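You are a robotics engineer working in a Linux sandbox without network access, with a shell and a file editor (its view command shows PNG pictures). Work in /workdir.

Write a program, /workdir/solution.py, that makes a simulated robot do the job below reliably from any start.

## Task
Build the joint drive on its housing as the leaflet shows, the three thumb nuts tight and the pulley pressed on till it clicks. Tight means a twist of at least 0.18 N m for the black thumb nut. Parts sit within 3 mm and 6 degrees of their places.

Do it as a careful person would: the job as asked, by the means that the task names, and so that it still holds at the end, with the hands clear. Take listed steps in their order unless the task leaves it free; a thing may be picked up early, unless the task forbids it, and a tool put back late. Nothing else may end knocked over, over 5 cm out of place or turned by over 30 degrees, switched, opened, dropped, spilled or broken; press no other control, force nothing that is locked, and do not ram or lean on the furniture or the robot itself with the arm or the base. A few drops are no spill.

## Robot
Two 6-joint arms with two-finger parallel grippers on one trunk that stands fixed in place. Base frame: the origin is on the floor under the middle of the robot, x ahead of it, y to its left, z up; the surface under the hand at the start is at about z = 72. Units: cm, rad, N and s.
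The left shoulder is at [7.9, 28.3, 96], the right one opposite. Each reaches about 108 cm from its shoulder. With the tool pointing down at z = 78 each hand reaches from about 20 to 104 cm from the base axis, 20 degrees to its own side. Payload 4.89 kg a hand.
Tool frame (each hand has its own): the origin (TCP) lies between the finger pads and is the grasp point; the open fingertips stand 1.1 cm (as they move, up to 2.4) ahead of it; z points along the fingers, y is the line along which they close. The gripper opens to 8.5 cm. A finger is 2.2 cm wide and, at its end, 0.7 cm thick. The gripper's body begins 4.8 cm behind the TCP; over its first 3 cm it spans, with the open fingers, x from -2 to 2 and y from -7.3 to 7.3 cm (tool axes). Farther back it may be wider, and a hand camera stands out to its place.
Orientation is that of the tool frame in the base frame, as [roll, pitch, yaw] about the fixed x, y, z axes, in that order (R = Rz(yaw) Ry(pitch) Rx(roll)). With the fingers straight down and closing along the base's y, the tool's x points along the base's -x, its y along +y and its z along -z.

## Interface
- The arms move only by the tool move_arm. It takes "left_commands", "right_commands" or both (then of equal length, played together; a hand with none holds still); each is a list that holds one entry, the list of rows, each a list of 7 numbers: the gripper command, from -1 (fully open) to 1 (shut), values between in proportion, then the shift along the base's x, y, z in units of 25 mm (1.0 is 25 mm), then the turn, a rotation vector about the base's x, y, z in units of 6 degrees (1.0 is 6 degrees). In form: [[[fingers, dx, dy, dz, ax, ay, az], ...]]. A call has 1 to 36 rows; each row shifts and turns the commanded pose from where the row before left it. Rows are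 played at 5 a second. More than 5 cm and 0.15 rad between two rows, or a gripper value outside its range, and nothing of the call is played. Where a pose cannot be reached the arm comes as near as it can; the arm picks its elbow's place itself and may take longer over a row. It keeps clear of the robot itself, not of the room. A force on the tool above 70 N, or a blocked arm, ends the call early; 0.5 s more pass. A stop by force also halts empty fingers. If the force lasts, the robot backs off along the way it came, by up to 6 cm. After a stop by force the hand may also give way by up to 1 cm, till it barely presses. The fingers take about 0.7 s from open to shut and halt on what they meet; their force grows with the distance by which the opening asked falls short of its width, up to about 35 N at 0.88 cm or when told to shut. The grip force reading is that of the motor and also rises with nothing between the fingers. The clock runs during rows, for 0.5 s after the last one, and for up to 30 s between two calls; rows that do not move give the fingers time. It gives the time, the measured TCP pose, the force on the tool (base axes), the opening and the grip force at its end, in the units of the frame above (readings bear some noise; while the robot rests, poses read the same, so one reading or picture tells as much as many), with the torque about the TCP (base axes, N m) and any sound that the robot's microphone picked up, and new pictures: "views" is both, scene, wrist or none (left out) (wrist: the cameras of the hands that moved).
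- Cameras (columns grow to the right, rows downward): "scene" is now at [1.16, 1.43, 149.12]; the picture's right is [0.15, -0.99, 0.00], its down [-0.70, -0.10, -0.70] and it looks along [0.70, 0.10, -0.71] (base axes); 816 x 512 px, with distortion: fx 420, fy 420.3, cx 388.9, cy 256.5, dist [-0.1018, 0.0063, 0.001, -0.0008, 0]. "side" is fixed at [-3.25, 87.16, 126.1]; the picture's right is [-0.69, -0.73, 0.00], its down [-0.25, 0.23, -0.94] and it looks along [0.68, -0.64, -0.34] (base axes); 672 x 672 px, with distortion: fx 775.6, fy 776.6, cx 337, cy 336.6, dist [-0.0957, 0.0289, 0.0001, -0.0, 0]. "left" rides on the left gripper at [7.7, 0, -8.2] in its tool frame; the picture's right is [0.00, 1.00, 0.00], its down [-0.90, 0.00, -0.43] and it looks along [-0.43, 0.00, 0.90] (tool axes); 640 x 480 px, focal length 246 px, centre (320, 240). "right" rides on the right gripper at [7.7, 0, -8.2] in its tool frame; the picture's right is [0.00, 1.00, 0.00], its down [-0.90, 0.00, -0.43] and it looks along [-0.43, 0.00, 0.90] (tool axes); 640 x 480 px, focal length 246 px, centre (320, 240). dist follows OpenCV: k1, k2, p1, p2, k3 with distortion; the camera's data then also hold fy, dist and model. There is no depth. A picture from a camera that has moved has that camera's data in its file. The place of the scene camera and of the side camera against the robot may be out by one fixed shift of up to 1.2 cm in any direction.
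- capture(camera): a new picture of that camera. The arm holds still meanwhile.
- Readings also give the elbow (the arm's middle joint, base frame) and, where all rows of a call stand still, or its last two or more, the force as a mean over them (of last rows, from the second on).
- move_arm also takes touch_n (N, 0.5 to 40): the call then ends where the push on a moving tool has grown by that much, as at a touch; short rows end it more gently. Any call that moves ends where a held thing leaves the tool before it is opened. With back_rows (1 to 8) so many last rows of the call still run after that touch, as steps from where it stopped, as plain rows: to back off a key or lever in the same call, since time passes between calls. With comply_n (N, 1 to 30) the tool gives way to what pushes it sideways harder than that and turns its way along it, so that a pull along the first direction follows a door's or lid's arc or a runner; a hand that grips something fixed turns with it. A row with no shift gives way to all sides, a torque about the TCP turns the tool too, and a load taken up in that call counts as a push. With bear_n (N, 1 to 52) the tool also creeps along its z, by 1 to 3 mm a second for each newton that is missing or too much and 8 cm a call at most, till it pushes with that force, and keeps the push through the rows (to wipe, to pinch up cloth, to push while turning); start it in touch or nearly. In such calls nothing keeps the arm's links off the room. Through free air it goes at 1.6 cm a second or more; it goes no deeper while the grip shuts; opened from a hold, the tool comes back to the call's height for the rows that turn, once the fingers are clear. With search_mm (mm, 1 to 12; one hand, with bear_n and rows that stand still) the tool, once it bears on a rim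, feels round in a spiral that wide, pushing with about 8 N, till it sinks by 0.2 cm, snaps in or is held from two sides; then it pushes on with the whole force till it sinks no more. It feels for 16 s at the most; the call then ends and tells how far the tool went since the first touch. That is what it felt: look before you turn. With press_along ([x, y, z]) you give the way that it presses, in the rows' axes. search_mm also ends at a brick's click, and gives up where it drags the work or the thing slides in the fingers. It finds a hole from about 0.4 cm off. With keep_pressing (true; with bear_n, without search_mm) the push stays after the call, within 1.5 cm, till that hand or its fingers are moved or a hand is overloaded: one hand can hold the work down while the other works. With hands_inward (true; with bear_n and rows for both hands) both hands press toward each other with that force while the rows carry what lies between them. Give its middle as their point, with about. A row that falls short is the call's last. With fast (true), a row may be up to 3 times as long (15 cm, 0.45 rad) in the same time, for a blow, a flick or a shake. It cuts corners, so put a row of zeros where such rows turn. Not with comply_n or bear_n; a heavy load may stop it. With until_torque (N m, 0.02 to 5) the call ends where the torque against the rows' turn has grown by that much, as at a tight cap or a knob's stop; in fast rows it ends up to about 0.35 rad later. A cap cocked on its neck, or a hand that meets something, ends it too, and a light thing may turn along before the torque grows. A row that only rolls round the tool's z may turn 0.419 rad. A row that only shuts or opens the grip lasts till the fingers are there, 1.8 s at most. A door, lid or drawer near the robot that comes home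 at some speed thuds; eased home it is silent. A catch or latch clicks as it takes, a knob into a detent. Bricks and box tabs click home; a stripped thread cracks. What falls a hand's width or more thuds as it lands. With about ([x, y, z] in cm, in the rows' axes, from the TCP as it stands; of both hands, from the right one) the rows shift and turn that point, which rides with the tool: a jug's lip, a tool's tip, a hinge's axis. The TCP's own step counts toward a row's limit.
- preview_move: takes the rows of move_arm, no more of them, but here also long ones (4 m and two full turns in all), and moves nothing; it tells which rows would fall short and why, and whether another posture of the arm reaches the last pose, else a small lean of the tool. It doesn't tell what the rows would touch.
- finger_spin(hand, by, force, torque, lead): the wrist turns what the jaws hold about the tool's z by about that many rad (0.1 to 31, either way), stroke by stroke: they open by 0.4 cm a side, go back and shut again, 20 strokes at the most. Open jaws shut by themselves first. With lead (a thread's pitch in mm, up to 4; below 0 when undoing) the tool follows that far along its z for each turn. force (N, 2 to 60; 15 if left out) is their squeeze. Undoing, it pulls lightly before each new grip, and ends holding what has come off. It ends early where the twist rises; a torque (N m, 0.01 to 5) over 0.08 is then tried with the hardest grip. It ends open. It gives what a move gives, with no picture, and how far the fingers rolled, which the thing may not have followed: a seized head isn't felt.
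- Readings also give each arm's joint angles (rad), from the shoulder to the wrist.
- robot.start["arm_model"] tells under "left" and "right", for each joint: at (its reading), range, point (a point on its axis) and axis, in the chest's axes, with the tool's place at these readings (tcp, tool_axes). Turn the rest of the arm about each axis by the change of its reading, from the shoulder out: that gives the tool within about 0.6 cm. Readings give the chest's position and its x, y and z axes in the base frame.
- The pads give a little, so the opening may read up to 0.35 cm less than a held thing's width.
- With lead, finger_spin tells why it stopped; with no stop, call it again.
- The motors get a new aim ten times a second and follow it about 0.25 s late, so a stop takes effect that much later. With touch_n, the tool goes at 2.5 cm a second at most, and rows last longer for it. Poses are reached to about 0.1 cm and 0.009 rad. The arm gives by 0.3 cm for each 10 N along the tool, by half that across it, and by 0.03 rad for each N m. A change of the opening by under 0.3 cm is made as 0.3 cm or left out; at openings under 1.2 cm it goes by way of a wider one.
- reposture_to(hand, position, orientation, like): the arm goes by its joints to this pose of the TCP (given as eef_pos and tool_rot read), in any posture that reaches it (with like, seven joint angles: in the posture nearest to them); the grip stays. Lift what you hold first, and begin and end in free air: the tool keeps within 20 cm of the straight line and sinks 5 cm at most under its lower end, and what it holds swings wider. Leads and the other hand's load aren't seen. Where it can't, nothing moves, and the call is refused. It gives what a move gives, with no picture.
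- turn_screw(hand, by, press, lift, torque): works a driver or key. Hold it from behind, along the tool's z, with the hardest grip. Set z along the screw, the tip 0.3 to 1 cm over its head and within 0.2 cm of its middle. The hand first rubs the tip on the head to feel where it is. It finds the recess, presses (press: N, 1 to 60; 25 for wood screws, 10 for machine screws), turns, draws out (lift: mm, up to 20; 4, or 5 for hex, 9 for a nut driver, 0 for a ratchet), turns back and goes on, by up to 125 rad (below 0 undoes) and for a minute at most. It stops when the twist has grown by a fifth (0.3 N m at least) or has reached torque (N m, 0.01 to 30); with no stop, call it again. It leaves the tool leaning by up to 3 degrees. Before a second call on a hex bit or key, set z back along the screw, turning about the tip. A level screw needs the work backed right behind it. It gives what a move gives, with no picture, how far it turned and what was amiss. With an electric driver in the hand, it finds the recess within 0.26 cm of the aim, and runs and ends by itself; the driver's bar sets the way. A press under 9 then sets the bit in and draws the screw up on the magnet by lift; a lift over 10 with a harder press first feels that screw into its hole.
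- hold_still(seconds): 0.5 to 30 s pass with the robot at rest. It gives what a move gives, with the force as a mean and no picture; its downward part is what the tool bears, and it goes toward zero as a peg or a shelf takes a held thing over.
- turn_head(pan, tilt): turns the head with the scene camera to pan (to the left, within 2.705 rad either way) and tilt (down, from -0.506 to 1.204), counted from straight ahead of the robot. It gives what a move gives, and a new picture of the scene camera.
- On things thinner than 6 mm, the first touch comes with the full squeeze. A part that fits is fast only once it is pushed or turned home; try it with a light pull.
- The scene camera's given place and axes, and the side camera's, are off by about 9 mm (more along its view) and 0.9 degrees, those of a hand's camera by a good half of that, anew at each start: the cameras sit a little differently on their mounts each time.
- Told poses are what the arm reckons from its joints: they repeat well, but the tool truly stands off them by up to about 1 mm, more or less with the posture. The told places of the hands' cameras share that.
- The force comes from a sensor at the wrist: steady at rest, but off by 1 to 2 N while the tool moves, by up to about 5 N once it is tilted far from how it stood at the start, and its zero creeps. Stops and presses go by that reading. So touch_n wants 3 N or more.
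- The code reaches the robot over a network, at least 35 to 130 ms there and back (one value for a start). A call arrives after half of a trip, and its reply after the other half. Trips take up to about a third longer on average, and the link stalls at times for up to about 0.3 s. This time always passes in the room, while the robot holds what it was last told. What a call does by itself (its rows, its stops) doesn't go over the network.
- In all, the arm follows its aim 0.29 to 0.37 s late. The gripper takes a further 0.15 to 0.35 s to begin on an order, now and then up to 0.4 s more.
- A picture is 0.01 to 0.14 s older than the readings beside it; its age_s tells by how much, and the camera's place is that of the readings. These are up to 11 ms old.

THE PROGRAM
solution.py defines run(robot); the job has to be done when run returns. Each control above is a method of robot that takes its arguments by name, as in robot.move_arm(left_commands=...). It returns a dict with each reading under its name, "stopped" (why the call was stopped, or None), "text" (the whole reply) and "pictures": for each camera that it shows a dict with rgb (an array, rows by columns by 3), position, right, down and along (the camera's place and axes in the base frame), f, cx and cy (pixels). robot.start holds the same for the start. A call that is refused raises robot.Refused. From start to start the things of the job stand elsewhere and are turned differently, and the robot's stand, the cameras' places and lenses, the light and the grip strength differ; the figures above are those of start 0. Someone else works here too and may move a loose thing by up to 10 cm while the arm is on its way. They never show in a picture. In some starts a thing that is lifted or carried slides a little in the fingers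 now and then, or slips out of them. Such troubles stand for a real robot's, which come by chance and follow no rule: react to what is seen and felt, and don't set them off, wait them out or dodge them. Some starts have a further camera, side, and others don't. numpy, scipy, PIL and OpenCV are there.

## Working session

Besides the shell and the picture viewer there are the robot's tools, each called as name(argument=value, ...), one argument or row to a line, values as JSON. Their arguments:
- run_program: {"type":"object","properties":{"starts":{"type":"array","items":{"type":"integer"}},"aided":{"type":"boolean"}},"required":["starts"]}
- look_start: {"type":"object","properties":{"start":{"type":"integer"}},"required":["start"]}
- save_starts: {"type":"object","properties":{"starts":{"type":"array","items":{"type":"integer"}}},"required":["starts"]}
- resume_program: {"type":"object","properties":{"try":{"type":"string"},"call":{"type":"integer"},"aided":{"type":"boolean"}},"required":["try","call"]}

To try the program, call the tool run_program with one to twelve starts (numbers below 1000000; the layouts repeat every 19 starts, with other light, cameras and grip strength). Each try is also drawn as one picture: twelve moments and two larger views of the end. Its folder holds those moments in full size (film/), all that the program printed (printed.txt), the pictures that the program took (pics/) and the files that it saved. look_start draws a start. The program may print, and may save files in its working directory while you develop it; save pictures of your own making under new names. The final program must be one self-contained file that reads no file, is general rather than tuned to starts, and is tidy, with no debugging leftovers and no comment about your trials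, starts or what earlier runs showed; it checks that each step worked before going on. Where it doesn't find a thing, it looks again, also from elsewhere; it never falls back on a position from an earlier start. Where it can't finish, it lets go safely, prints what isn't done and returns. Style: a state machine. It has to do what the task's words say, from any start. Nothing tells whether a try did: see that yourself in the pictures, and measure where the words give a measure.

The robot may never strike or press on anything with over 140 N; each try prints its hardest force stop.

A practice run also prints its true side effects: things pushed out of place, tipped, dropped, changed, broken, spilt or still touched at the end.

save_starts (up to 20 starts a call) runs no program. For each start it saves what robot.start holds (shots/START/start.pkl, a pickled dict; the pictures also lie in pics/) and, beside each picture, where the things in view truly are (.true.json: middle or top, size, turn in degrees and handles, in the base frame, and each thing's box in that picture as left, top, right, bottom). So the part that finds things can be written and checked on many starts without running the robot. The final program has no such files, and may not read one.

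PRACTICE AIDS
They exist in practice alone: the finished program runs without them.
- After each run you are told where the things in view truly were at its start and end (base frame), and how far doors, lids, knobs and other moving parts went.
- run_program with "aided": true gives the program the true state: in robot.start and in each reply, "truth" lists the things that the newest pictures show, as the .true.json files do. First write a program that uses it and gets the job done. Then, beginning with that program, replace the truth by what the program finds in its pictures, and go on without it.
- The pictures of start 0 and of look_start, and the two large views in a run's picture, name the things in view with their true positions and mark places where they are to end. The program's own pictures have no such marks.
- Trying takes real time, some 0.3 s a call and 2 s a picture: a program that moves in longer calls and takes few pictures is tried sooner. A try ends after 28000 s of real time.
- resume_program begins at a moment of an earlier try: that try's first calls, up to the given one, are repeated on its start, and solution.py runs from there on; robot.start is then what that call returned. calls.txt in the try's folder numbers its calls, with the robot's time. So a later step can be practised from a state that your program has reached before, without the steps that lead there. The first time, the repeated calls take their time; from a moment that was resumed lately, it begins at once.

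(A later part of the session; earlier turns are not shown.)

```bash
cd /workdir && cat src/50_plan.py
```

```text
# ---------------------------------------------------------------- planning

# How a shape is held: across which width, with the fingertips how far above its foot, at which yaws against its own,
# and how far ahead of its middle the fingers may close.
Grip = namedtuple("Grip", "width height yaws offsets")
GRIPS = {
    "housing": Grip(0.8, 5.7, turns(4), (0,)),
    "cam": Grip(1.92, 0.2, turns(24), (0,)),
    "bearing": Grip(3.2, 0.2, turns(24), (0,)),
    "pin": Grip(1.0, 1.4, turns(24), (0, 0.3, -0.3, 0.45, -0.45)),
    "lying pin": Grip(1.0, 0.15, turns(2), (0.7, -0.7)),
    "disc": Grip(5.4, 1.6, turns(6), (0,)),
    "flange": Grip(2.4, 1.5, turns(24), (0,)),
    "cover": Grip(3.8, 0.75, turns(24), (0,)),
    "nut": Grip(2.4, 0.9, turns(8) + TAU / 16, (0,)),
    "lying nut": Grip(2.4, 0.15, turns(2), (0, 0.3, -0.3)),
    "leaning nut": Grip(2.4, 0.15, turns(2), (0, 0.3, -0.3)),
    "upturned nut": Grip(2.4, 0.15, turns(8), (0, 0.5, -0.5)),
    "pulley": Grip(3.6, 0.2, turns(24), (0,)),
}
TIPPING_LEANS, REACHING_LEANS = (-0.96, -0.79, -0.54, 0.54, 0.61, 0.79), np.arange(0, 0.8, 0.125)
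RELEASE = 0.8
HOLDER_TIP = (0.98, 0, 2.26)
CAMERA_PLACE = (7.7, 0, -8.2)

Grasp = namedtuple("Grasp", "merit stance opening load")
Placing = namedtuple("Placing", "merit stance target")
Transfer = namedtuple("Transfer", "merit arm grasp direct")
Bracing = namedtuple("Bracing", "merit worker least_yaw most_yaw holder stance")


def best_of(options):
    return max(options, key=lambda option: option.merit, default=None)


def gripper_balls(opening):
    """Balls (x, y, z, r) that fill the gripper, in the tool frame."""
    half, tip = opening / 2, tip_reach(opening)
    side = [(x, half + 0.33, tip - back, 0.33) for back in (0.33, 1.2, 2.4) for x in np.linspace(-0.75, 0.75, 5)]
    side += [(x, half + 0.75, tip - back, 0.5) for back in (1.2, 2.3, 3.4) for x in (-0.5, 0, 0.5)]
    side += [(0, half + 1.5, tip - 5.7, 1.8), (0, 2.5, -6.8, 2.0), (0, 3.8 + 0.35 * half, -6.8, 2.0)]
    middle = [(0, 0, -6.8, 2.0), (0, 0, -12, 3.8), (0, 0, -18, 4.5), (0, 0, -25, 5.5),
              (-3.3, 0, -10.2, 2.1), (5.0, 0, -11, 2.3), (8.1, 0, -10, 2.3)]
    return np.r_[side, np.array(side) * [1, -1, 1, 1], middle]


def load_balls(shape, in_hand):
    """Balls that stand for a held thing, in the tool frame."""
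    x, y, radius, low, _ = shape.columns.T
    return np.c_[apply(in_hand, np.c_[x, y, low + radius]), radius]


def placed(balls, stance):
    return np.c_[apply(tool_frame(stance), balls[:, :3]), balls[:, 3]]


def gaps(balls, columns):
    """The sideways and the upward gap between each ball and each column that is near."""
    columns = columns[np.linalg.norm(columns[:, :2] - balls[0, :2], axis=1) < 32]
    sideways = np.linalg.norm(balls[:, None, :2] - columns[:, :2], axis=-1) - balls[:, 3:] - columns[:, 2]
    return sideways, (balls[:, 2] - balls[:, 3])[:, None] - columns[:, 4]


def stance_for(target, in_hand):
    """The stance that brings a held thing to a pose."""
    stance = stance_of(target @ inv(in_hand))
    stance[:3] += target[:3, 3] - apply(tool_frame(stance), in_hand[:3, 3])
    return stance


def grasp_stance(thing, yaw, lean=0.0, offset=0.0):
    """The stance in which the fingers close on a thing; when they lean, their lower corners do."""
    grip = GRIPS[thing.shape.name]
    corner = 0.45 * np.clip(lean / 0.35, -1, 1)
    height = grip.height + 0.4 + (0.7 - abs(corner)) * abs(math.sin(lean))
    stance = np.array([0, 0, 0, yaw, lean])
    stance[:3] = (thing.pose[:3, 3] + np.r_[polar(offset, yaw), height]
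                  - apply(tool_frame(stance), (corner, 0, tip_reach(grip.width) - 0.4)))
    return stance


def raised(stance, height):
    return stance + [0, 0, height, 0, 0]


class Planner:
    """Chooses arms, stances and routes that keep clear of what stands on the bench."""

    def __init__(self, bench, arms):
        self.bench, self.arms = bench, arms

    def clearance(self, stance, openings, columns):
        """The gripper's least sideways gap at a stance; below zero if it would meet something or the bench."""
        balls = placed(np.concatenate([gripper_balls(opening) for opening in openings]), stance)
        if (balls[:, 2] - 1.2 * balls[:, 3]).min() < self.bench.level:
            return -1.0
        sideways, upward = gaps(balls, columns)
        return sideways[upward < 0.3 * balls[:, 3:]].min(initial=9.0)

    def safe_height(self, stance, balls, columns, floor):
        """The least height of the TCP at which all balls stay above a floor and above what is near them."""
        balls = placed(balls, stance)
        sideways, upward = gaps(balls, columns)
        over_floor = (balls[:, 2] - balls[:, 3]).min() - self.bench.level - floor
        return stance[2] - min(over_floor, upward[sideways < 1.5].min(initial=99) - 0.9)

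    def route(self, arm, goal, balls, columns, floor):
        """Stances that lead up, over whatever is in the way, and down to a goal, all within the arm's reach."""
        start, goal = arm.unwound(arm.stance), arm.unwound(goal)
        leg = goal - start
        count = math.ceil(max(np.linalg.norm(leg[:2]) / 3.5, np.linalg.norm(leg[3:]) / 0.135, 0.1))
        path = np.linspace(start, goal, count + 1)
        for stance in path[1:-1]:
            stance[:2] += unit(arm.base[:2] - stance[:2]) * max(0.0, 0.5 - arm.posture(raised(stance, 6))[1])
        needed = np.array([self.safe_height(stance, balls, columns, floor) for stance in path])
        needed[[0, -1]] = np.maximum(needed[[0, -1]], (start[2], goal[2]))
        steps_between = np.abs(np.arange(count + 1)[:, None] - np.arange(count + 1))
        path[:, 2] = (needed - 2.8 * np.maximum(steps_between - 1, 0)).max(1)
        return [*path, goal]

    def viewpoint(self, arm, thing, liked_turn):
        """A stance from which the camera sees a thing from near and from straight above, as far as possible."""
        shape, spot = thing.shape, thing.pose[:3, 3]
        columns, hiding = columns_of(self.bench.things()), columns_of(self.bench.things(thing))
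        points, balls = apply(thing.pose, shape.rims[:, 12::3].reshape(-1, 3)), gripper_balls(WIDE_OPEN)
        heading = arm.posture(np.r_[spot, 0, 0])[0]
        options = []
        for turn, ahead, lean in itertools.product(np.linspace(-1.5, 1.5, 7), (7.7, 4, 0, -4, -8, -12), (0, 0.3)):
            stance = np.r_[spot[:2] + polar(ahead, heading + turn), spot[2], heading + turn, lean]
            stance[2] = self.safe_height(stance, balls, columns, spot[2] - self.bench.level + 5.5 + 0.4 * shape.radius)
            if arm.reaches(stance):
                tool = tool_frame(stance)
                eye = apply(tool, CAMERA_PLACE)
                seen = unhidden(tool, WIDE_OPEN, eye, points, hiding).mean()
                cost = np.linalg.norm(eye - spot) + np.linalg.norm(eye[:2] - spot[:2]) + 2 * abs(turn - liked_turn)
                options.append(Placing(40 * seen - cost, stance, None))
        return best_of(options)

    def grasps(self, thing, leans, righting=False):
        """The ways to close the fingers on a thing without meeting anything else, and so to right it, if asked."""
        shape, grip = thing.shape, GRIPS[thing.shape.name]
        columns = columns_of(self.bench.things(thing))
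        for turn, lean, offset in itertools.product(grip.yaws, leans, grip.offsets):
            stance = grasp_stance(thing, yaw_of(thing.pose) + turn, lean, offset)
            if not any(arm.reaches(stance) for arm in self.arms):
                continue
            hold = inv(tool_frame(stance)) @ (thing.pose if shape.symmetry else turned_by(thing.pose, turn))
            loads = [Thing(shape.righted, hold @ stand) for stand in shape.stands] if righting else [Thing(shape, hold)]
            loads = [load for load in loads if self.can_stand(load, grip.width)]
            for play in (1.8, 1.0):
                clear = self.clearance(stance, (grip.width, grip.width + play), columns)
                if clear > 0.2:
                    merit = min(clear, 1.2) + 0.5 * play - 0.6 * abs(offset) - 2 * abs(lean)
                    yield from (Grasp(merit, stance, grip.width + play, load) for load in loads)

    def can_stand(self, load, width):
        """Whether the hand can stand a held thing on the bare bench."""
        stance = stance_for(upright(0, 0, self.bench.level), load.pose)
        return (abs(load.pose[1, 2]) < 0.01 and -1 < stance[4] < 0.8
                and self.clearance(stance, (width,), np.zeros((0, 5))) > 0)

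    def seatings(self, thing, in_hand):
        """The ways to bring a held part to a free seat on the housing without meeting anything else."""
        kind, width = thing.shape.kind, GRIPS[thing.shape.name].width
        columns = columns_of(self.bench.things(thing))
        keyed = thing.shape.symmetry and kind != "nut"
        yaws = turns(round(TAU / thing.shape.symmetry) if keyed else 28)
        options = []
        for place, yaw in itertools.product(self.bench.open_places(kind), yaws):
            stance = stance_for(self.bench.housing @ upright(*place, yaw), in_hand)
            clear = self.clearance(raised(stance, 0.15), (width, width + RELEASE), columns)
            if clear > 0:
                options.append(Placing(4 * min(clear, 0.6), stance, upright(*place, yaw)))
        return options

    def for_arm(self, arm, options, from_yaw=None):
        """The options that an arm can reach, marked down for how far its wrist has to turn."""
        for option in options:
            if arm.reaches(option.stance, 0.5) and arm.reaches(raised(option.stance, 4.5), 0.2):
                heading, spare, _ = arm.posture(option.stance)
                yaw = arm.unwound(option.stance)[3]
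                turning = 0.15 * abs(yaw - heading) + (0 if from_yaw is None else 0.08 * abs(yaw - from_yaw))
                yield option._replace(merit=option.merit - turning + 0.15 * min(spare, 3))

    def transfer(self, thing, due, preferred):
        """How to take a thing: to its seat if it is due and one arm can, else to be set down, upright and in reach."""
        for options in (self.direct(thing) if due else (), self.staged(thing, TIPPING_LEANS, True),
                        self.staged(thing, REACHING_LEANS)):
            best = best_of(option._replace(merit=option.merit + 0.6 * (option.arm is preferred)) for option in options)
            if best:
                return best
        return None

    def direct(self, thing):
        grasps, seatings = list(self.grasps(thing, (0,))), {}
        for arm in self.arms:
            for grasp in self.for_arm(arm, grasps):
                key = tuple(grasp.load.pose.round(2).ravel())
                if key not in seatings:
                    seatings[key] = self.seatings(thing, grasp.load.pose)
                if (arm, key) not in seatings:
                    seatings[arm, key] = best_of(self.for_arm(arm, seatings[key]))
                if seatings[arm, key]:
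                    yield Transfer(grasp.merit + seatings[arm, key].merit, arm, grasp, True)

    def staged(self, thing, leans, righting=False):
        grasps = list(self.grasps(thing, leans, righting)) if thing.shape.righted or not righting else []
        for arm in self.arms:
            for grasp in sorted(self.for_arm(arm, grasps), key=lambda grasp: -grasp.merit)[:6]:
                if self.staging(arm, thing, grasp.load):
                    yield Transfer(grasp.merit, arm, grasp, False)
                    break

    def workable(self, spots, limit=90.1):
        """Whether a housing at these spots has its middle in reach of both arms and each stud in reach of one."""
        bases = np.array([arm.base[:2] for arm in self.arms])
        middles = np.linalg.norm(spots[..., None, :] - bases, axis=-1)
        studs = np.linalg.norm((spots[..., None, :] + polar(POST_RING, turns(12)))[..., None, :] - bases, axis=-1)
        return (middles.max(-1) < limit + 1.5) & (studs.min(-1).max(-1) < limit) & (middles.min(-1) > 58)

    def staging(self, arm, thing, load):
        """Where to stand a held thing on the bench so that both arms can get at it."""
        (shape, in_hand), bench = load, self.bench
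        spots = np.mgrid[53:88:1.5, -30:30.1:1.5].reshape(2, -1).T
        spots = spots[self.workable(spots, 87) & (bench.inset(spots) > shape.radius + 5)]
        room = bench.room(spots, thing) - shape.radius
        merits = np.minimum(room, 4.5) - 0.06 * np.linalg.norm(spots - thing.pose[:2, 3], axis=1)
        if shape.kind != "housing":
            merits -= 0.4 * np.maximum(14 + shape.radius - np.linalg.norm(spots - bench.housing[:2, 3], axis=1), 0)
        columns, width = columns_of(bench.things(thing)), GRIPS[thing.shape.name].width
        for k in [k for k in np.argsort(-merits) if room[k] > 0.8][:12]:
            options = []
            for yaw in turns(16):
                target = upright(*spots[k], bench.level, yaw)
                stance = stance_for(target, in_hand)
                clear = self.clearance(raised(stance, 0.2), (width, width + RELEASE), columns)
                if clear > 0.4:
                    options.append(Placing(min(clear, 1.5), stance, target))
            for choice in sorted(self.for_arm(arm, options), key=lambda choice: -choice.merit):
                if not shape.righted or self.can_right(Thing(shape, choice.target)):
                    return choice
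        return None

    def can_right(self, thing):
        grasps = list(self.grasps(thing, TIPPING_LEANS, True))
        return any(next(self.for_arm(arm, grasps), None) for arm in self.arms)

    def bracing(self, nut):
        """How one hand holds the drive down by another nut, and through which yaws the other can turn this one."""
        others = [thing for thing in self.bench.mounted() if thing.shape.kind == "nut" and apart(thing, nut) > 1]
        columns, options = columns_of(self.bench.things()), []
        for (worker, holder), other, swing in itertools.product(
                (self.arms, self.arms[::-1]), others, np.radians(np.arange(30, 121, 15))):
            stance = np.array([0, 0, 0, -holder.side * swing, TAU / 8])
            stance[:3] = apply(other.pose, (0, 0, other.shape.height)) - apply(tool_frame(stance), HOLDER_TIP)
            if not holder.reaches(stance) or not holder.reaches(raised(stance, 4)):
                continue
            if self.clearance(raised(stance, 0.5), (0,), columns) < 0.3:
                continue
            holding = placed(gripper_balls(0), stance)
            heading = worker.posture(grasp_stance(nut, 0.0))[0]
            yaws, spaces = heading + np.linspace(-2.7, 2.7, 28), []
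            for yaw in yaws:
                turning = placed(gripper_balls(3.5), grasp_stance(nut, yaw))
                gap = np.linalg.norm(turning[:, None, :3] - holding[:, :3], axis=-1) - turning[:, 3:] - holding[:, 3]
                spaces.append(gap.min() if worker.reaches(grasp_stance(nut, yaw), 0.4) else -1)
            for first in range(len(yaws) - 16):
                space = min(spaces[first:first + 17])
                if space > 1.5:
                    merit = min(space, 5) - 1.5 * abs(swing - 1.3) - 0.2 * abs(yaws[first + 8] - heading)
                    options.append(Bracing(merit, worker, yaws[first], yaws[first + 16], holder, stance))
        return best_of(options)
```

```bash
cd /workdir && cat src/60_job.py
```

```text
# ---------------------------------------------------------------- the job

SURVEY_SPOTS = ((66, 33), (66, 11), (86, 11), (86, 33))
SURVEY_SHIFTS = ((0, 0, 0), (-5, 5, -3), (-1, -6, -3), (-3, 9, 2))
VIEW_TURNS = (-1, 0, 1)
CALIBRATION_TURNS = ((0, 0, 1), (1.3, 0, 1), (-1.3, 0, 1), (0, 0.7, 2))
TRIAL_TWISTS = {"cam": (6, -6, 12, -12, 18, -18), "disc": (4, -4), "flange": (4, -4), "cover": (1.5, -1.5)}
SEATED_WITHIN = {"nut": 0.15, "pulley": 0.45}
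OVER_PARTS = 4.5
FLAT = TAU / 8
FREE_SPIN = 5.2 * TAU
SNUG, TIGHT, TIGHT_ENOUGH = 0.1, 0.3, 0.23
MOST_SETBACKS, MOST_STATES = 8, 70


class Job:
    """The assembly as a state machine. Each state is a method that returns the next state."""

    def __init__(self, robot):
        self.robot = robot
        self.arms = [Arm(robot, "left"), Arm(robot, "right")]
        self.bench = Bench()
        self.planner = Planner(self.bench, self.arms)
        self.arm = None
        self.views = []
        self.calibrated = False
        self.surveys = 0
        self.survey_is_fresh = False
        self.setbacks = 0
        self.states = 0
        self.doubted_neighbours = False
        self.thing = None
        self.plan = None
        self.load = None
        self.seat = None
        self.misses = 0
        self.tightened = 0

    def run(self):
        state = self.survey
        while state:
            self.states += 1
            if self.setbacks > MOST_SETBACKS or self.states > MOST_STATES:
                state = self.give_up
            try:
                state = state()
            except (self.robot.Refused, ValueError, IndexError, QhullError) as error:
                for arm in self.arms:
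                    arm.aim = arm.pose
                state = None if state == self.give_up else self.setback(f"{state.__name__}: {error}", self.recover)

    def setback(self, reason, state):
        """Notes what went wrong, and goes on with a state."""
        print(f"setback: {reason}")
        self.setbacks += 1
        return state

    def advance(self, news):
        """Notes that a step is done, and goes on to the next."""
        print(news)
        self.setbacks = self.states = 0
        self.survey_is_fresh = self.doubted_neighbours = False
        self.bench.ruled_out.clear()
        return self.choose

    def steps_left(self):
        """The kinds of the parts still to mount, in the leaflet's order."""
        return [kind for kind, count in COUNTS.items() for _ in range(count)][len(self.bench.built):]

    def plan_transfer(self, preferred):
        self.plan = self.planner.transfer(self.thing, self.thing.shape.name == self.steps_left()[0], preferred)
        return self.plan

    # ------------------------------------------------------------ moves

    def travel(self, arm, goal, opening=None, floor=5.5):
        """Takes a hand, with what it holds, over the things on the bench to a stance. Tells whether it got there."""
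        balls = [gripper_balls(arm.opening), gripper_balls(opening or arm.opening)]
        holding = self.load and arm is self.arm
        if holding:
            balls.append(load_balls(*self.load))
        columns = columns_of(self.bench.things(self.thing if holding else None))
        route = self.planner.route(arm, goal, np.concatenate(balls), columns, floor)
        if arm.move(*route, opening=opening, step=4.7, rest=1) == "out of reach":
            arm.move(goal, rest=1)
        return np.linalg.norm(arm.pose[:3, 3] - goal[:3]) < 0.5

    def park(self, arm):
        if np.linalg.norm(arm.stance[:3] - arm.parking[:3]) > 1:
            self.travel(arm, arm.parking, floor=13)

    def use(self, arm):
        """Makes an arm the working one and gets the other out of its way."""
        for other in self.arms:
            if other is not arm:
                self.park(other)
        self.arm = arm

    def let_go(self, arm, rise):
        arm.set_fingers(max(arm.opening, 0.5) + RELEASE)
        arm.move(raised(arm.stance, rise), step=1.2, rest=1)
        self.load = None

    def loaded(self):
        """Whether what was picked up is still between the fingers."""
        return self.load is not None and self.arm.opening > 0.25

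    def holds(self):
        """Whether the fingers stand as wide as the chosen thing's grip."""
        return abs(self.arm.opening - GRIPS[self.thing.shape.name].width + 0.1) < 0.4

    def measure_hold(self, view, rough):
        """The held part's pose in the hand by a view, starting from a rough pose in the base frame."""
        fit = refine([view], self.thing.shape, rough, (0.3, 0.3, 0.02, 0, 0, 0.15), spans=(4, 2, 1.5))
        DEBUG.append(("held " + self.thing.shape.name, (inv(view.tool) @ rough)[:3, 3], inv(view.tool) @ fit.pose, fit.score))
        return Fit(inv(view.tool) @ fit.pose, fit.score)

    def lower(self, stance, start, force):
        """Feels down to a stance from some height above it. Tells how far above it the hand has come to rest."""
        self.arm.move(raised(stance, start), step=1.5, rest=1)
        self.arm.move(raised(stance, -0.45), step=0.2, touch_n=force)
        return self.arm.pose[2, 3] - stance[2]

    def stroke(self, yaw):
        """Screws the held nut down till the tool has a yaw. Tells whether the twist rose before that."""
        start = self.arm.unwound(self.arm.stance)
        angles = np.linspace(0, start[3] - yaw, 1 + math.ceil((start[3] - yaw) / 0.39))[1:]
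        poses = [tool_frame(start - [0, 0, NUT_PITCH * angle / TAU, angle, 0]) for angle in angles]
        return bool(poses) and bool(self.arm.play(poses, {"until_torque": SNUG}))

    def regrip(self, spot, most_yaw):
        """Opens round a nut, goes to a spot, turns back by as many of its flats as a yaw allows and shuts again."""
        arm = self.arm
        arm.set_fingers(GRIPS["nut"].width + 1)
        yaw = arm.unwound(arm.stance)[3]
        back = FLAT * max(0, math.floor((most_yaw - yaw) / FLAT + 0.02))
        yaws = np.linspace(yaw, yaw + back, 1 + math.ceil(back / 0.4))
        arm.play([tool_frame(np.r_[spot, angle, 0]) for angle in yaws], {})
        arm.set_fingers(0)

    def wind_up(self, idle):
        """Turns a snug nut on by small steps till it is tight or pries the fingers open. Gives the twist it bore."""
        arm, width, twist = self.arm, self.arm.opening, 0.0
        for _ in range(10):
            arm.move(arm.stance - [0, 0, 0, 0.11, 0], rest=2, until_torque=2 * TIGHT)
            twist = max(twist, arm.read("ft_torque")[2] - idle)
            if twist > TIGHT or abs(arm.opening - width) > 0.1:
                break
        return twist

    # ------------------------------------------------------------ states: finding things

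    def survey(self):
        """Looks over the whole bench with both hand cameras, from other places each time."""
        dx, dy, dz = SURVEY_SHIFTS[self.surveys % len(SURVEY_SHIFTS)]
        self.surveys += 1
        self.views = []
        for arm in sorted(self.arms, key=lambda arm: arm is not self.arm):
            if self.arm:
                self.use(arm)
            for x, y in SURVEY_SPOTS:
                stance = np.array([x + dx, arm.side * (y + dy), self.bench.level + 26 + dz, 0, 0])
                self.travel(arm, stance, WIDE_OPEN, 13)
                self.views.append((arm, arm.look()))
            self.arm = arm
        return self.recognise if self.calibrated else self.calibrate

    def calibrate(self):
        """Learns how each camera sits on its mount, and the bench's height, from views of the housing."""
        bench = self.bench
        bench.housing = bench.spot_housing([view for _, view in self.views])
        if bench.housing is None:
            return self.setback("the housing wasn't found", self.survey)
        levels = []
        for arm in sorted(self.arms, key=lambda arm: arm is not self.arm):
            self.use(arm)
            out = bench.housing[:2, 3] - arm.base[:2]
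            middle = arm.base[:2] + out * min(1, 89 / np.linalg.norm(out))
            heading = arm.posture(np.r_[middle, bench.level + 14, 0, 0])[0]
            views, fits = [], []
            for turn, lean, back in CALIBRATION_TURNS:
                stance = np.r_[middle - polar(back, heading + turn), bench.level + 14, heading + turn, lean]
                self.travel(arm, stance, WIDE_OPEN, 10)
                views.append(arm.look())
                fits.append(fit_uncalibrated(views[-1], fits[0].pose if fits else bench.housing, not fits))
            arm.correction, pose, error = calibrate(views, [fit.pose for fit in fits])
            DEBUG.append(("calibration", np.array([fit.score for fit in fits]), pose, error))
            if min(fit.score for fit in fits) < 0.4 or error > 0.4:
                arm.correction = np.eye(4)
                return self.setback("the views of the housing don't agree", self.survey)
            bench.housing = pose
            levels.append(pose[2, 3])
        bench.level = np.mean(levels)
        self.calibrated = True
        return self.recognise

    def recognise(self):
        for arm, view in self.views:
            view.correct(arm.correction)
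        self.bench.recognise([view for _, view in self.views])
        self.survey_is_fresh = True
        missing = [kind for kind in ("housing", *COUNTS) if self.bench.missing(kind)]
        if missing and (missing[0] == "housing" or self.setbacks < 2):
            return self.setback(f"not found: {', '.join(missing)}", self.survey)
        return self.choose

    def choose(self):
        """Picks the next step, and the part and the arm for it. Setting a thing down needs a fresh survey."""
        bench, steps = self.bench, self.steps_left()
        if "nut" not in steps and self.tightened < COUNTS["nut"]:
            return self.tighten
        if not steps:
            return self.finish
        if not bench.built and not self.planner.workable(bench.housing[:2, 3]):
            things = [Thing(SHAPES["housing"], bench.housing)]
        else:
            things = [thing for thing in bench.loose if thing.shape.kind == steps[0]]
        hand = self.arm.stance[:2] if self.arm else bench.housing[:2, 3]
        side = self.arm.side if self.arm else 0
        things.sort(key=lambda thing: np.linalg.norm(thing.pose[:2, 3] - hand) - side * thing.pose[1, 3])
        in_the_way = [other for thing in things for other in sorted(bench.loose, key=lambda other: apart(thing, other))
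                      if 0 < apart(thing, other) < thing.shape.radius + other.shape.radius + 3]
        for thing in things + in_the_way:
            self.thing = thing
            if self.plan_transfer(self.arm):
                return self.look if self.plan.direct or self.survey_is_fresh else self.survey
        bench.ruled_out.clear()
        return self.setback(f"no {steps[0]} was found that can be taken", self.survey)

    def look(self):
        """Looks at the chosen thing from near, and at what stands round it."""
        bench, arm, name = self.bench, self.plan.arm, self.thing.shape.name
        self.use(arm)
        viewpoint = self.planner.viewpoint(arm, self.thing, VIEW_TURNS[self.surveys % len(VIEW_TURNS)])
        if not viewpoint or not self.travel(arm, viewpoint.stance, WIDE_OPEN):
            return self.setback(f"no view of the {name}", self.survey)
        view = arm.look()
        standing = upright(*self.thing.pose[:2, 3], bench.level, yaw_of(self.thing.pose))
        margin, seen = identify(Thing(self.thing.shape, standing), [view], bench.things(self.thing), 0.45)
        if margin < 0:
            bench.ruled_out.append(self.thing)
            return self.setback(f"the {name} isn't where it was", self.survey)
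        bench.replace(self.thing, seen)
        self.thing = seen
        near = [thing for thing in bench.loose if 0 < apart(thing, seen) < 16]
        if not self.doubted_neighbours and not all(bench.still_there(view, thing) for thing in near):
            self.doubted_neighbours = True
            return self.setback(f"something near the {name} has moved", self.survey)
        if not self.plan_transfer(arm):
            return self.setback(f"the {name} can't be taken", self.survey)
        return self.pick if self.plan.arm is arm else self.look

    # ------------------------------------------------------------ states: moving parts

    def pick(self):
        arm, grasp, shape = self.arm, self.plan.grasp, self.thing.shape
        above = shape.height - GRIPS[shape.name].height + 1.2
        if not self.travel(arm, raised(grasp.stance, above), grasp.opening):
            return self.setback(f"the hand didn't get to the {shape.name}", self.recover)
        arm.move(grasp.stance, step=0.5, touch_n=6)
        if arm.pose[2, 3] > grasp.stance[2] + 0.25:
            arm.move(raised(arm.stance, above), step=1.2)
            return self.setback(f"the fingers met something at the {shape.name}", self.survey)
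        arm.set_fingers(0)
        if not self.holds():
            self.let_go(arm, above)
            return self.setback(f"the {shape.name} isn't between the fingers", self.survey)
        view = arm.look()
        rough = inv(view.tool) @ self.thing.pose
        rough[1, 3] = 0
        fit = self.measure_hold(view, view.tool @ rough)
        hold = fit.pose if fit.score > 0.5 else rough
        self.load = Thing(grasp.load.shape, hold @ inv(self.thing.pose) @ tool_frame(grasp.stance) @ grasp.load.pose)
        self.misses = 0
        return self.carry if self.plan.direct else self.set_down

    def set_down(self):
        """Stands the held thing on a free spot that both arms reach, or else puts it back."""
        arm, bench, name = self.arm, self.bench, self.thing.shape.name
        staging = self.planner.staging(arm, self.thing, self.load)
        stance = staging.stance if staging else self.plan.grasp.stance
        thing = Thing(self.load.shape, staging.target) if staging else self.thing
        self.travel(arm, raised(stance, OVER_PARTS), floor=OVER_PARTS)
        if not self.loaded():
            return self.setback(f"the {name} slipped out of the fingers", self.recover)
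        if not arm.move(raised(stance, 1.2), step=0.5, touch_n=6):
            arm.move(raised(stance, -0.6), step=0.2, touch_n=5)
        if arm.pose[2, 3] > stance[2] + 0.3 and not bench.blocked:
            bench.blocked.append(fixture(bench.level, thing.pose[None, :2, 3], thing.shape.radius + 2, 2.5))
            return self.setback(f"the {name} met something before it stood", self.set_down)
        self.let_go(arm, thing.shape.height - GRIPS[thing.shape.name].height + 1.5)
        bench.replace(self.thing, thing)
        if not staging:
            return self.setback(f"no free spot for the {name}", self.survey)
        return self.survey if bench.blocked else self.choose

    def carry(self):
        """Brings the held part over a free seat."""
        arm, shape = self.arm, self.thing.shape
        options = self.planner.seatings(self.thing, self.load.pose)
        placing = best_of(self.planner.for_arm(arm, options, arm.unwound(arm.stance)[3]))
        if not placing:
            return self.setback(f"this hand can't seat the {shape.name}", self.set_down)
        self.seat = placing.target
        top = max([STUD_TOP] + [seat[2, 3] + part.height for part, seat in self.bench.built])
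        arrived = self.travel(arm, raised(placing.stance, max(3.3, top + 0.9 - self.seat[2, 3])), floor=OVER_PARTS)
        if not self.holds():
            return self.setback(f"the {shape.name} slipped out of the fingers", self.recover)
        return self.align if arrived else self.setback(f"the {shape.name} didn't get to its seat", self.set_down)

    def align(self):
        """Sees in one picture where the housing stands and how the part sits in the hand."""
        arm, bench, shape = self.arm, self.bench, self.thing.shape
        view = arm.look()
        fit = self.measure_hold(view, view.tool @ self.load.pose)
        change = inv(self.load.pose) @ fit.pose
        if fit.score < 0.45 or np.linalg.norm(change[:3, 3]) > 0.09:
            return self.setback(f"the {shape.name} has slid in the fingers", self.set_down)
        self.load = Thing(shape, self.load.pose @ upright(*change[:3, 3] / 2, yaw_of(change) / 2))
        before = bench.housing
        if not bench.follow_housing([view], [Thing(shape, view.tool @ self.load.pose)]):
            return self.setback("the housing isn't where it was", self.set_down)
        return self.carry if np.linalg.norm(bench.housing[:2, 3] - before[:2, 3]) > 1.0 else self.insert

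    def insert(self):
        """Lowers the part into its seat by touch; where it meets a rim, it tries small twists and then feels round."""
        arm, kind = self.arm, self.thing.shape.kind
        limit, start = SEATED_WITHIN.get(kind, 0.17), 2.0
        for attempt, twist in enumerate(np.radians((0, *TRIAL_TWISTS.get(kind, ()), 0))):
            seat = upright(0, 0, 0, twist) @ self.seat if kind == "cam" else self.seat @ upright(0, 0, 0, twist)
            stance = stance_for(self.bench.housing @ seat, self.load.pose)
            if attempt:
                arm.move(raised(arm.stance, 0.35))
            height = self.lower(stance, start, 10 if attempt else 7)
            DEBUG.append(("insert " + kind, np.degrees([twist]), seat, height))
            start = height + 0.35
            if height < limit or not self.holds():
                break
        else:
            arm.move(rest=3, bear_n=10, search_mm=3)
            height = arm.pose[2, 3] - stance[2]
            DEBUG.append(("search " + kind, np.array([0]), seat, height))
        if not self.holds():
            return self.setback(f"the {kind} slipped out of the fingers", self.recover)
        if height < limit:
            return {"nut": self.spin, "pulley": self.press}.get(kind, self.release)
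        arm.move(raised(arm.stance, 2.5), step=0.8)
        self.misses += 1
        return self.setback(f"the {kind} didn't go in", self.carry if self.misses < 2 else self.set_down)

    def spin(self):
        """Runs the nut down its stud, short of its seat, where the housing would turn along."""
        arm, turned = self.arm, 0.0
        heading = arm.posture(arm.stance)[0]
        start = np.r_[(arm.pose @ self.load.pose)[:2, 3], arm.pose[2, 3] + 0.1]
        for _ in range(8):
            yaw = arm.unwound(arm.stance)[3]
            snug = self.stroke(max(heading - WRIST_RANGE, yaw - (FREE_SPIN - turned)))
            turned += yaw - arm.unwound(arm.stance)[3]
            if snug or turned > FREE_SPIN - FLAT or not self.holds():
                break
            self.regrip(start - [0, 0, NUT_PITCH * turned / TAU], heading + WRIST_RANGE)
        yaw = arm.stance[3] + TAU / 16 - yaw_of(self.bench.housing)
        self.seat = upright(*self.seat[:2, 3], NUT_SEAT + 0.08, yaw)
        return self.release

    def press(self):
        """Pushes the pulley home on the flange's tip."""
        arm, home = self.arm, stance_for(self.bench.housing @ self.seat, self.load.pose)[2]
        for force in (28, 36, 44):
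            arm.move(rest=10, bear_n=force)
            DEBUG.append(("press", np.array([force]), self.seat, arm.pose[2, 3] - home))
            if "snap" in arm.reading["text"] or "click" in arm.reading["text"]:
                return self.release
        if arm.pose[2, 3] < home + 0.08:
            return self.release
        return self.setback("the pulley didn't click", self.press)

    def release(self):
        """Lets go of the seated part and sees that it has stayed."""
        arm, bench, shape = self.arm, self.bench, self.thing.shape
        self.let_go(arm, 4.5)
        bench.replace(self.thing, None)
        bench.built.append((shape, self.seat))
        if not self.sits(len(bench.built) - 1, arm.look()) and not self.sits(len(bench.built) - 1, self.overview()):
            bench.built.pop()
            return self.setback(f"the {shape.name} isn't on its seat", self.survey)
        return self.advance(f"{shape.name} mounted")

    def sits(self, index, view):
        """Whether a view shows a mounted part on its seat."""
        bench = self.bench
        bench.follow_housing([view])
        mounted = bench.mounted()
        shape, pose = mounted.pop(index)
        others = mounted + [Thing(SHAPES["housing"], bench.housing)]
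        if shape.kind == "nut":
            pose = sweep(view, shape, pose, 0, others, shape.symmetry)
        fit = refine([view], shape, pose, (0.2, 0.2, 0, 0, 0, 0.1), others, spans=(4, 2, 1.5))
        DEBUG.append(("sits " + shape.name, np.array([0]), inv(pose) @ fit.pose, fit.score))
        return fit.score > 0.4 and np.linalg.norm(fit.pose[:2, 3] - pose[:2, 3]) < 0.3

    def overview(self):
        """A view of the drive from above."""
        arm, bench = self.arm, self.bench
        for ahead in (7, 4, 0, -4):
            heading = arm.posture(np.r_[bench.housing[:3, 3], 0, 0])[0]
            stance = np.r_[bench.housing[:2, 3] + polar(ahead, heading), bench.level + 17, heading, 0]
            if arm.reaches(stance):
                break
        self.travel(arm, stance, WIDE_OPEN)
        return arm.look()

    def tighten(self):
        """Turns the next nut tight while the other hand holds the drive down."""
        bench = self.bench
        index = [k for k, (shape, _) in enumerate(bench.built) if shape.kind == "nut"][self.tightened]
        bracing = self.planner.bracing(bench.mounted()[index])
        if not bracing:
            return self.setback("the drive can't be held while the nut is turned", self.survey)
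        arm, holder = bracing.worker, bracing.holder
        self.use(arm)
        self.travel(arm, raised(grasp_stance(bench.mounted()[index], bracing.most_yaw - FLAT / 2), 4.5), 3.8)
        view = arm.look()
        before = bench.housing
        if not bench.follow_housing([view]):
            return self.setback("the housing isn't where it was", self.survey)
        if np.abs(apply(bench.housing, PLACES["nut"]) - apply(before, PLACES["nut"])).max() > 0.7:
            return self.setback("the housing has shifted", self.tighten)
        shape, pose = bench.mounted()[index]
        fit = refine([view], shape, sweep(view, shape, pose, 0, period=shape.symmetry), (0.1, 0.1, 0.05, 0, 0, 0.2))
        DEBUG.append(("tighten nut", np.array([0]), inv(pose) @ fit.pose, fit.score))
        if fit.score < 0.4:
            return self.setback("the nut wasn't seen on its stud", self.survey)
        yaw = bracing.most_yaw - (bracing.most_yaw - yaw_of(fit.pose) - TAU / 16) % FLAT
        stance = grasp_stance(Thing(shape, pose), yaw)
        arm.move(raised(stance, 2), rest=1)
        arm.move(stance, step=0.5, touch_n=6)
        idle = arm.read("ft_torque")[2]
        arm.set_fingers(0)
        self.thing = Thing(shape, pose)
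        twist = 0.0
        rest = np.r_[apply(bench.housing @ inv(before), bracing.stance[:3]), bracing.stance[3:]]
        if self.holds() and self.hold_down(holder, rest):
            for _ in range(10):
                snug = self.stroke(bracing.least_yaw)
                self.regrip(stance[:3], bracing.most_yaw)
                if snug and self.holds():
                    twist = self.wind_up(idle)
                if twist > TIGHT_ENOUGH or not self.holds():
                    break
        arm.set_fingers(GRIPS["nut"].width + 1.2)
        self.withdraw(holder)
        arm.move(raised(arm.stance, 4.5), step=1.2)
        if twist <= TIGHT_ENOUGH:
            return self.setback("the nut didn't get tight", self.tighten)
        bench.built[index] = shape, upright(*bench.built[index][1][:2, 3], NUT_SEAT)
        self.tightened += 1
        return self.advance(f"nut tightened to {twist:.2f} N m")

    def hold_down(self, holder, stance):
        """Brings shut fingers in from the side and presses them on a nut's top. Tells whether they found it."""
        if not self.travel(holder, stance + np.r_[polar(-10, stance[3]), 5, 0, 0], 0.0, 12):
            return False
        holder.move(raised(stance, 1.5), step=2, rest=1)
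        holder.move(raised(stance, -0.6), step=0.2, touch_n=4)
        DEBUG.append(("hold", np.array([0]), holder.pose, holder.pose[2, 3] - stance[2]))
        if abs(holder.pose[2, 3] - stance[2]) > 0.45:
            return False
        holder.move(rest=4, bear_n=18, press_along=[0, 0, -1], keep_pressing=True)
        return True

    def withdraw(self, holder):
        if np.linalg.norm(holder.stance[:3] - holder.parking[:3]) > 1:
            holder.move(raised(holder.stance, 2), holder.stance + np.r_[polar(-10, holder.stance[3]), 5, 0, 0], step=2)
            self.park(holder)

    # ------------------------------------------------------------ states: ending

    def recover(self):
        """Empties the hand and gets it clear, to look at everything anew."""
        if self.loaded():
            return self.set_down
        if self.arm:
            self.let_go(self.arm, 4)
        return self.survey

    def finish(self):
        """Sees that the parts on top are still in place, and takes the hands away."""
        view = self.overview()
        amiss = [shape.name for k, (shape, _) in enumerate(self.bench.built)
                 if shape.kind in ("cover", "nut", "pulley") and not self.sits(k, view)]
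        self.park(self.arm)
        print(f"not seen in place at the end: {', '.join(amiss)}" if amiss else "the joint drive is built")

    def give_up(self):
        if self.loaded():
            self.set_down()
        for arm in self.arms:
            if np.linalg.norm(arm.stance[:3] - arm.parking[:3]) > 1:
                self.let_go(arm, 4)
                self.park(arm)
        print(f"not done: mounting {', '.join(self.steps_left()) or 'nothing'}; "
              f"tightening {COUNTS['nut'] - self.tightened} nuts")


def run(robot):
    Job(robot).run()
```

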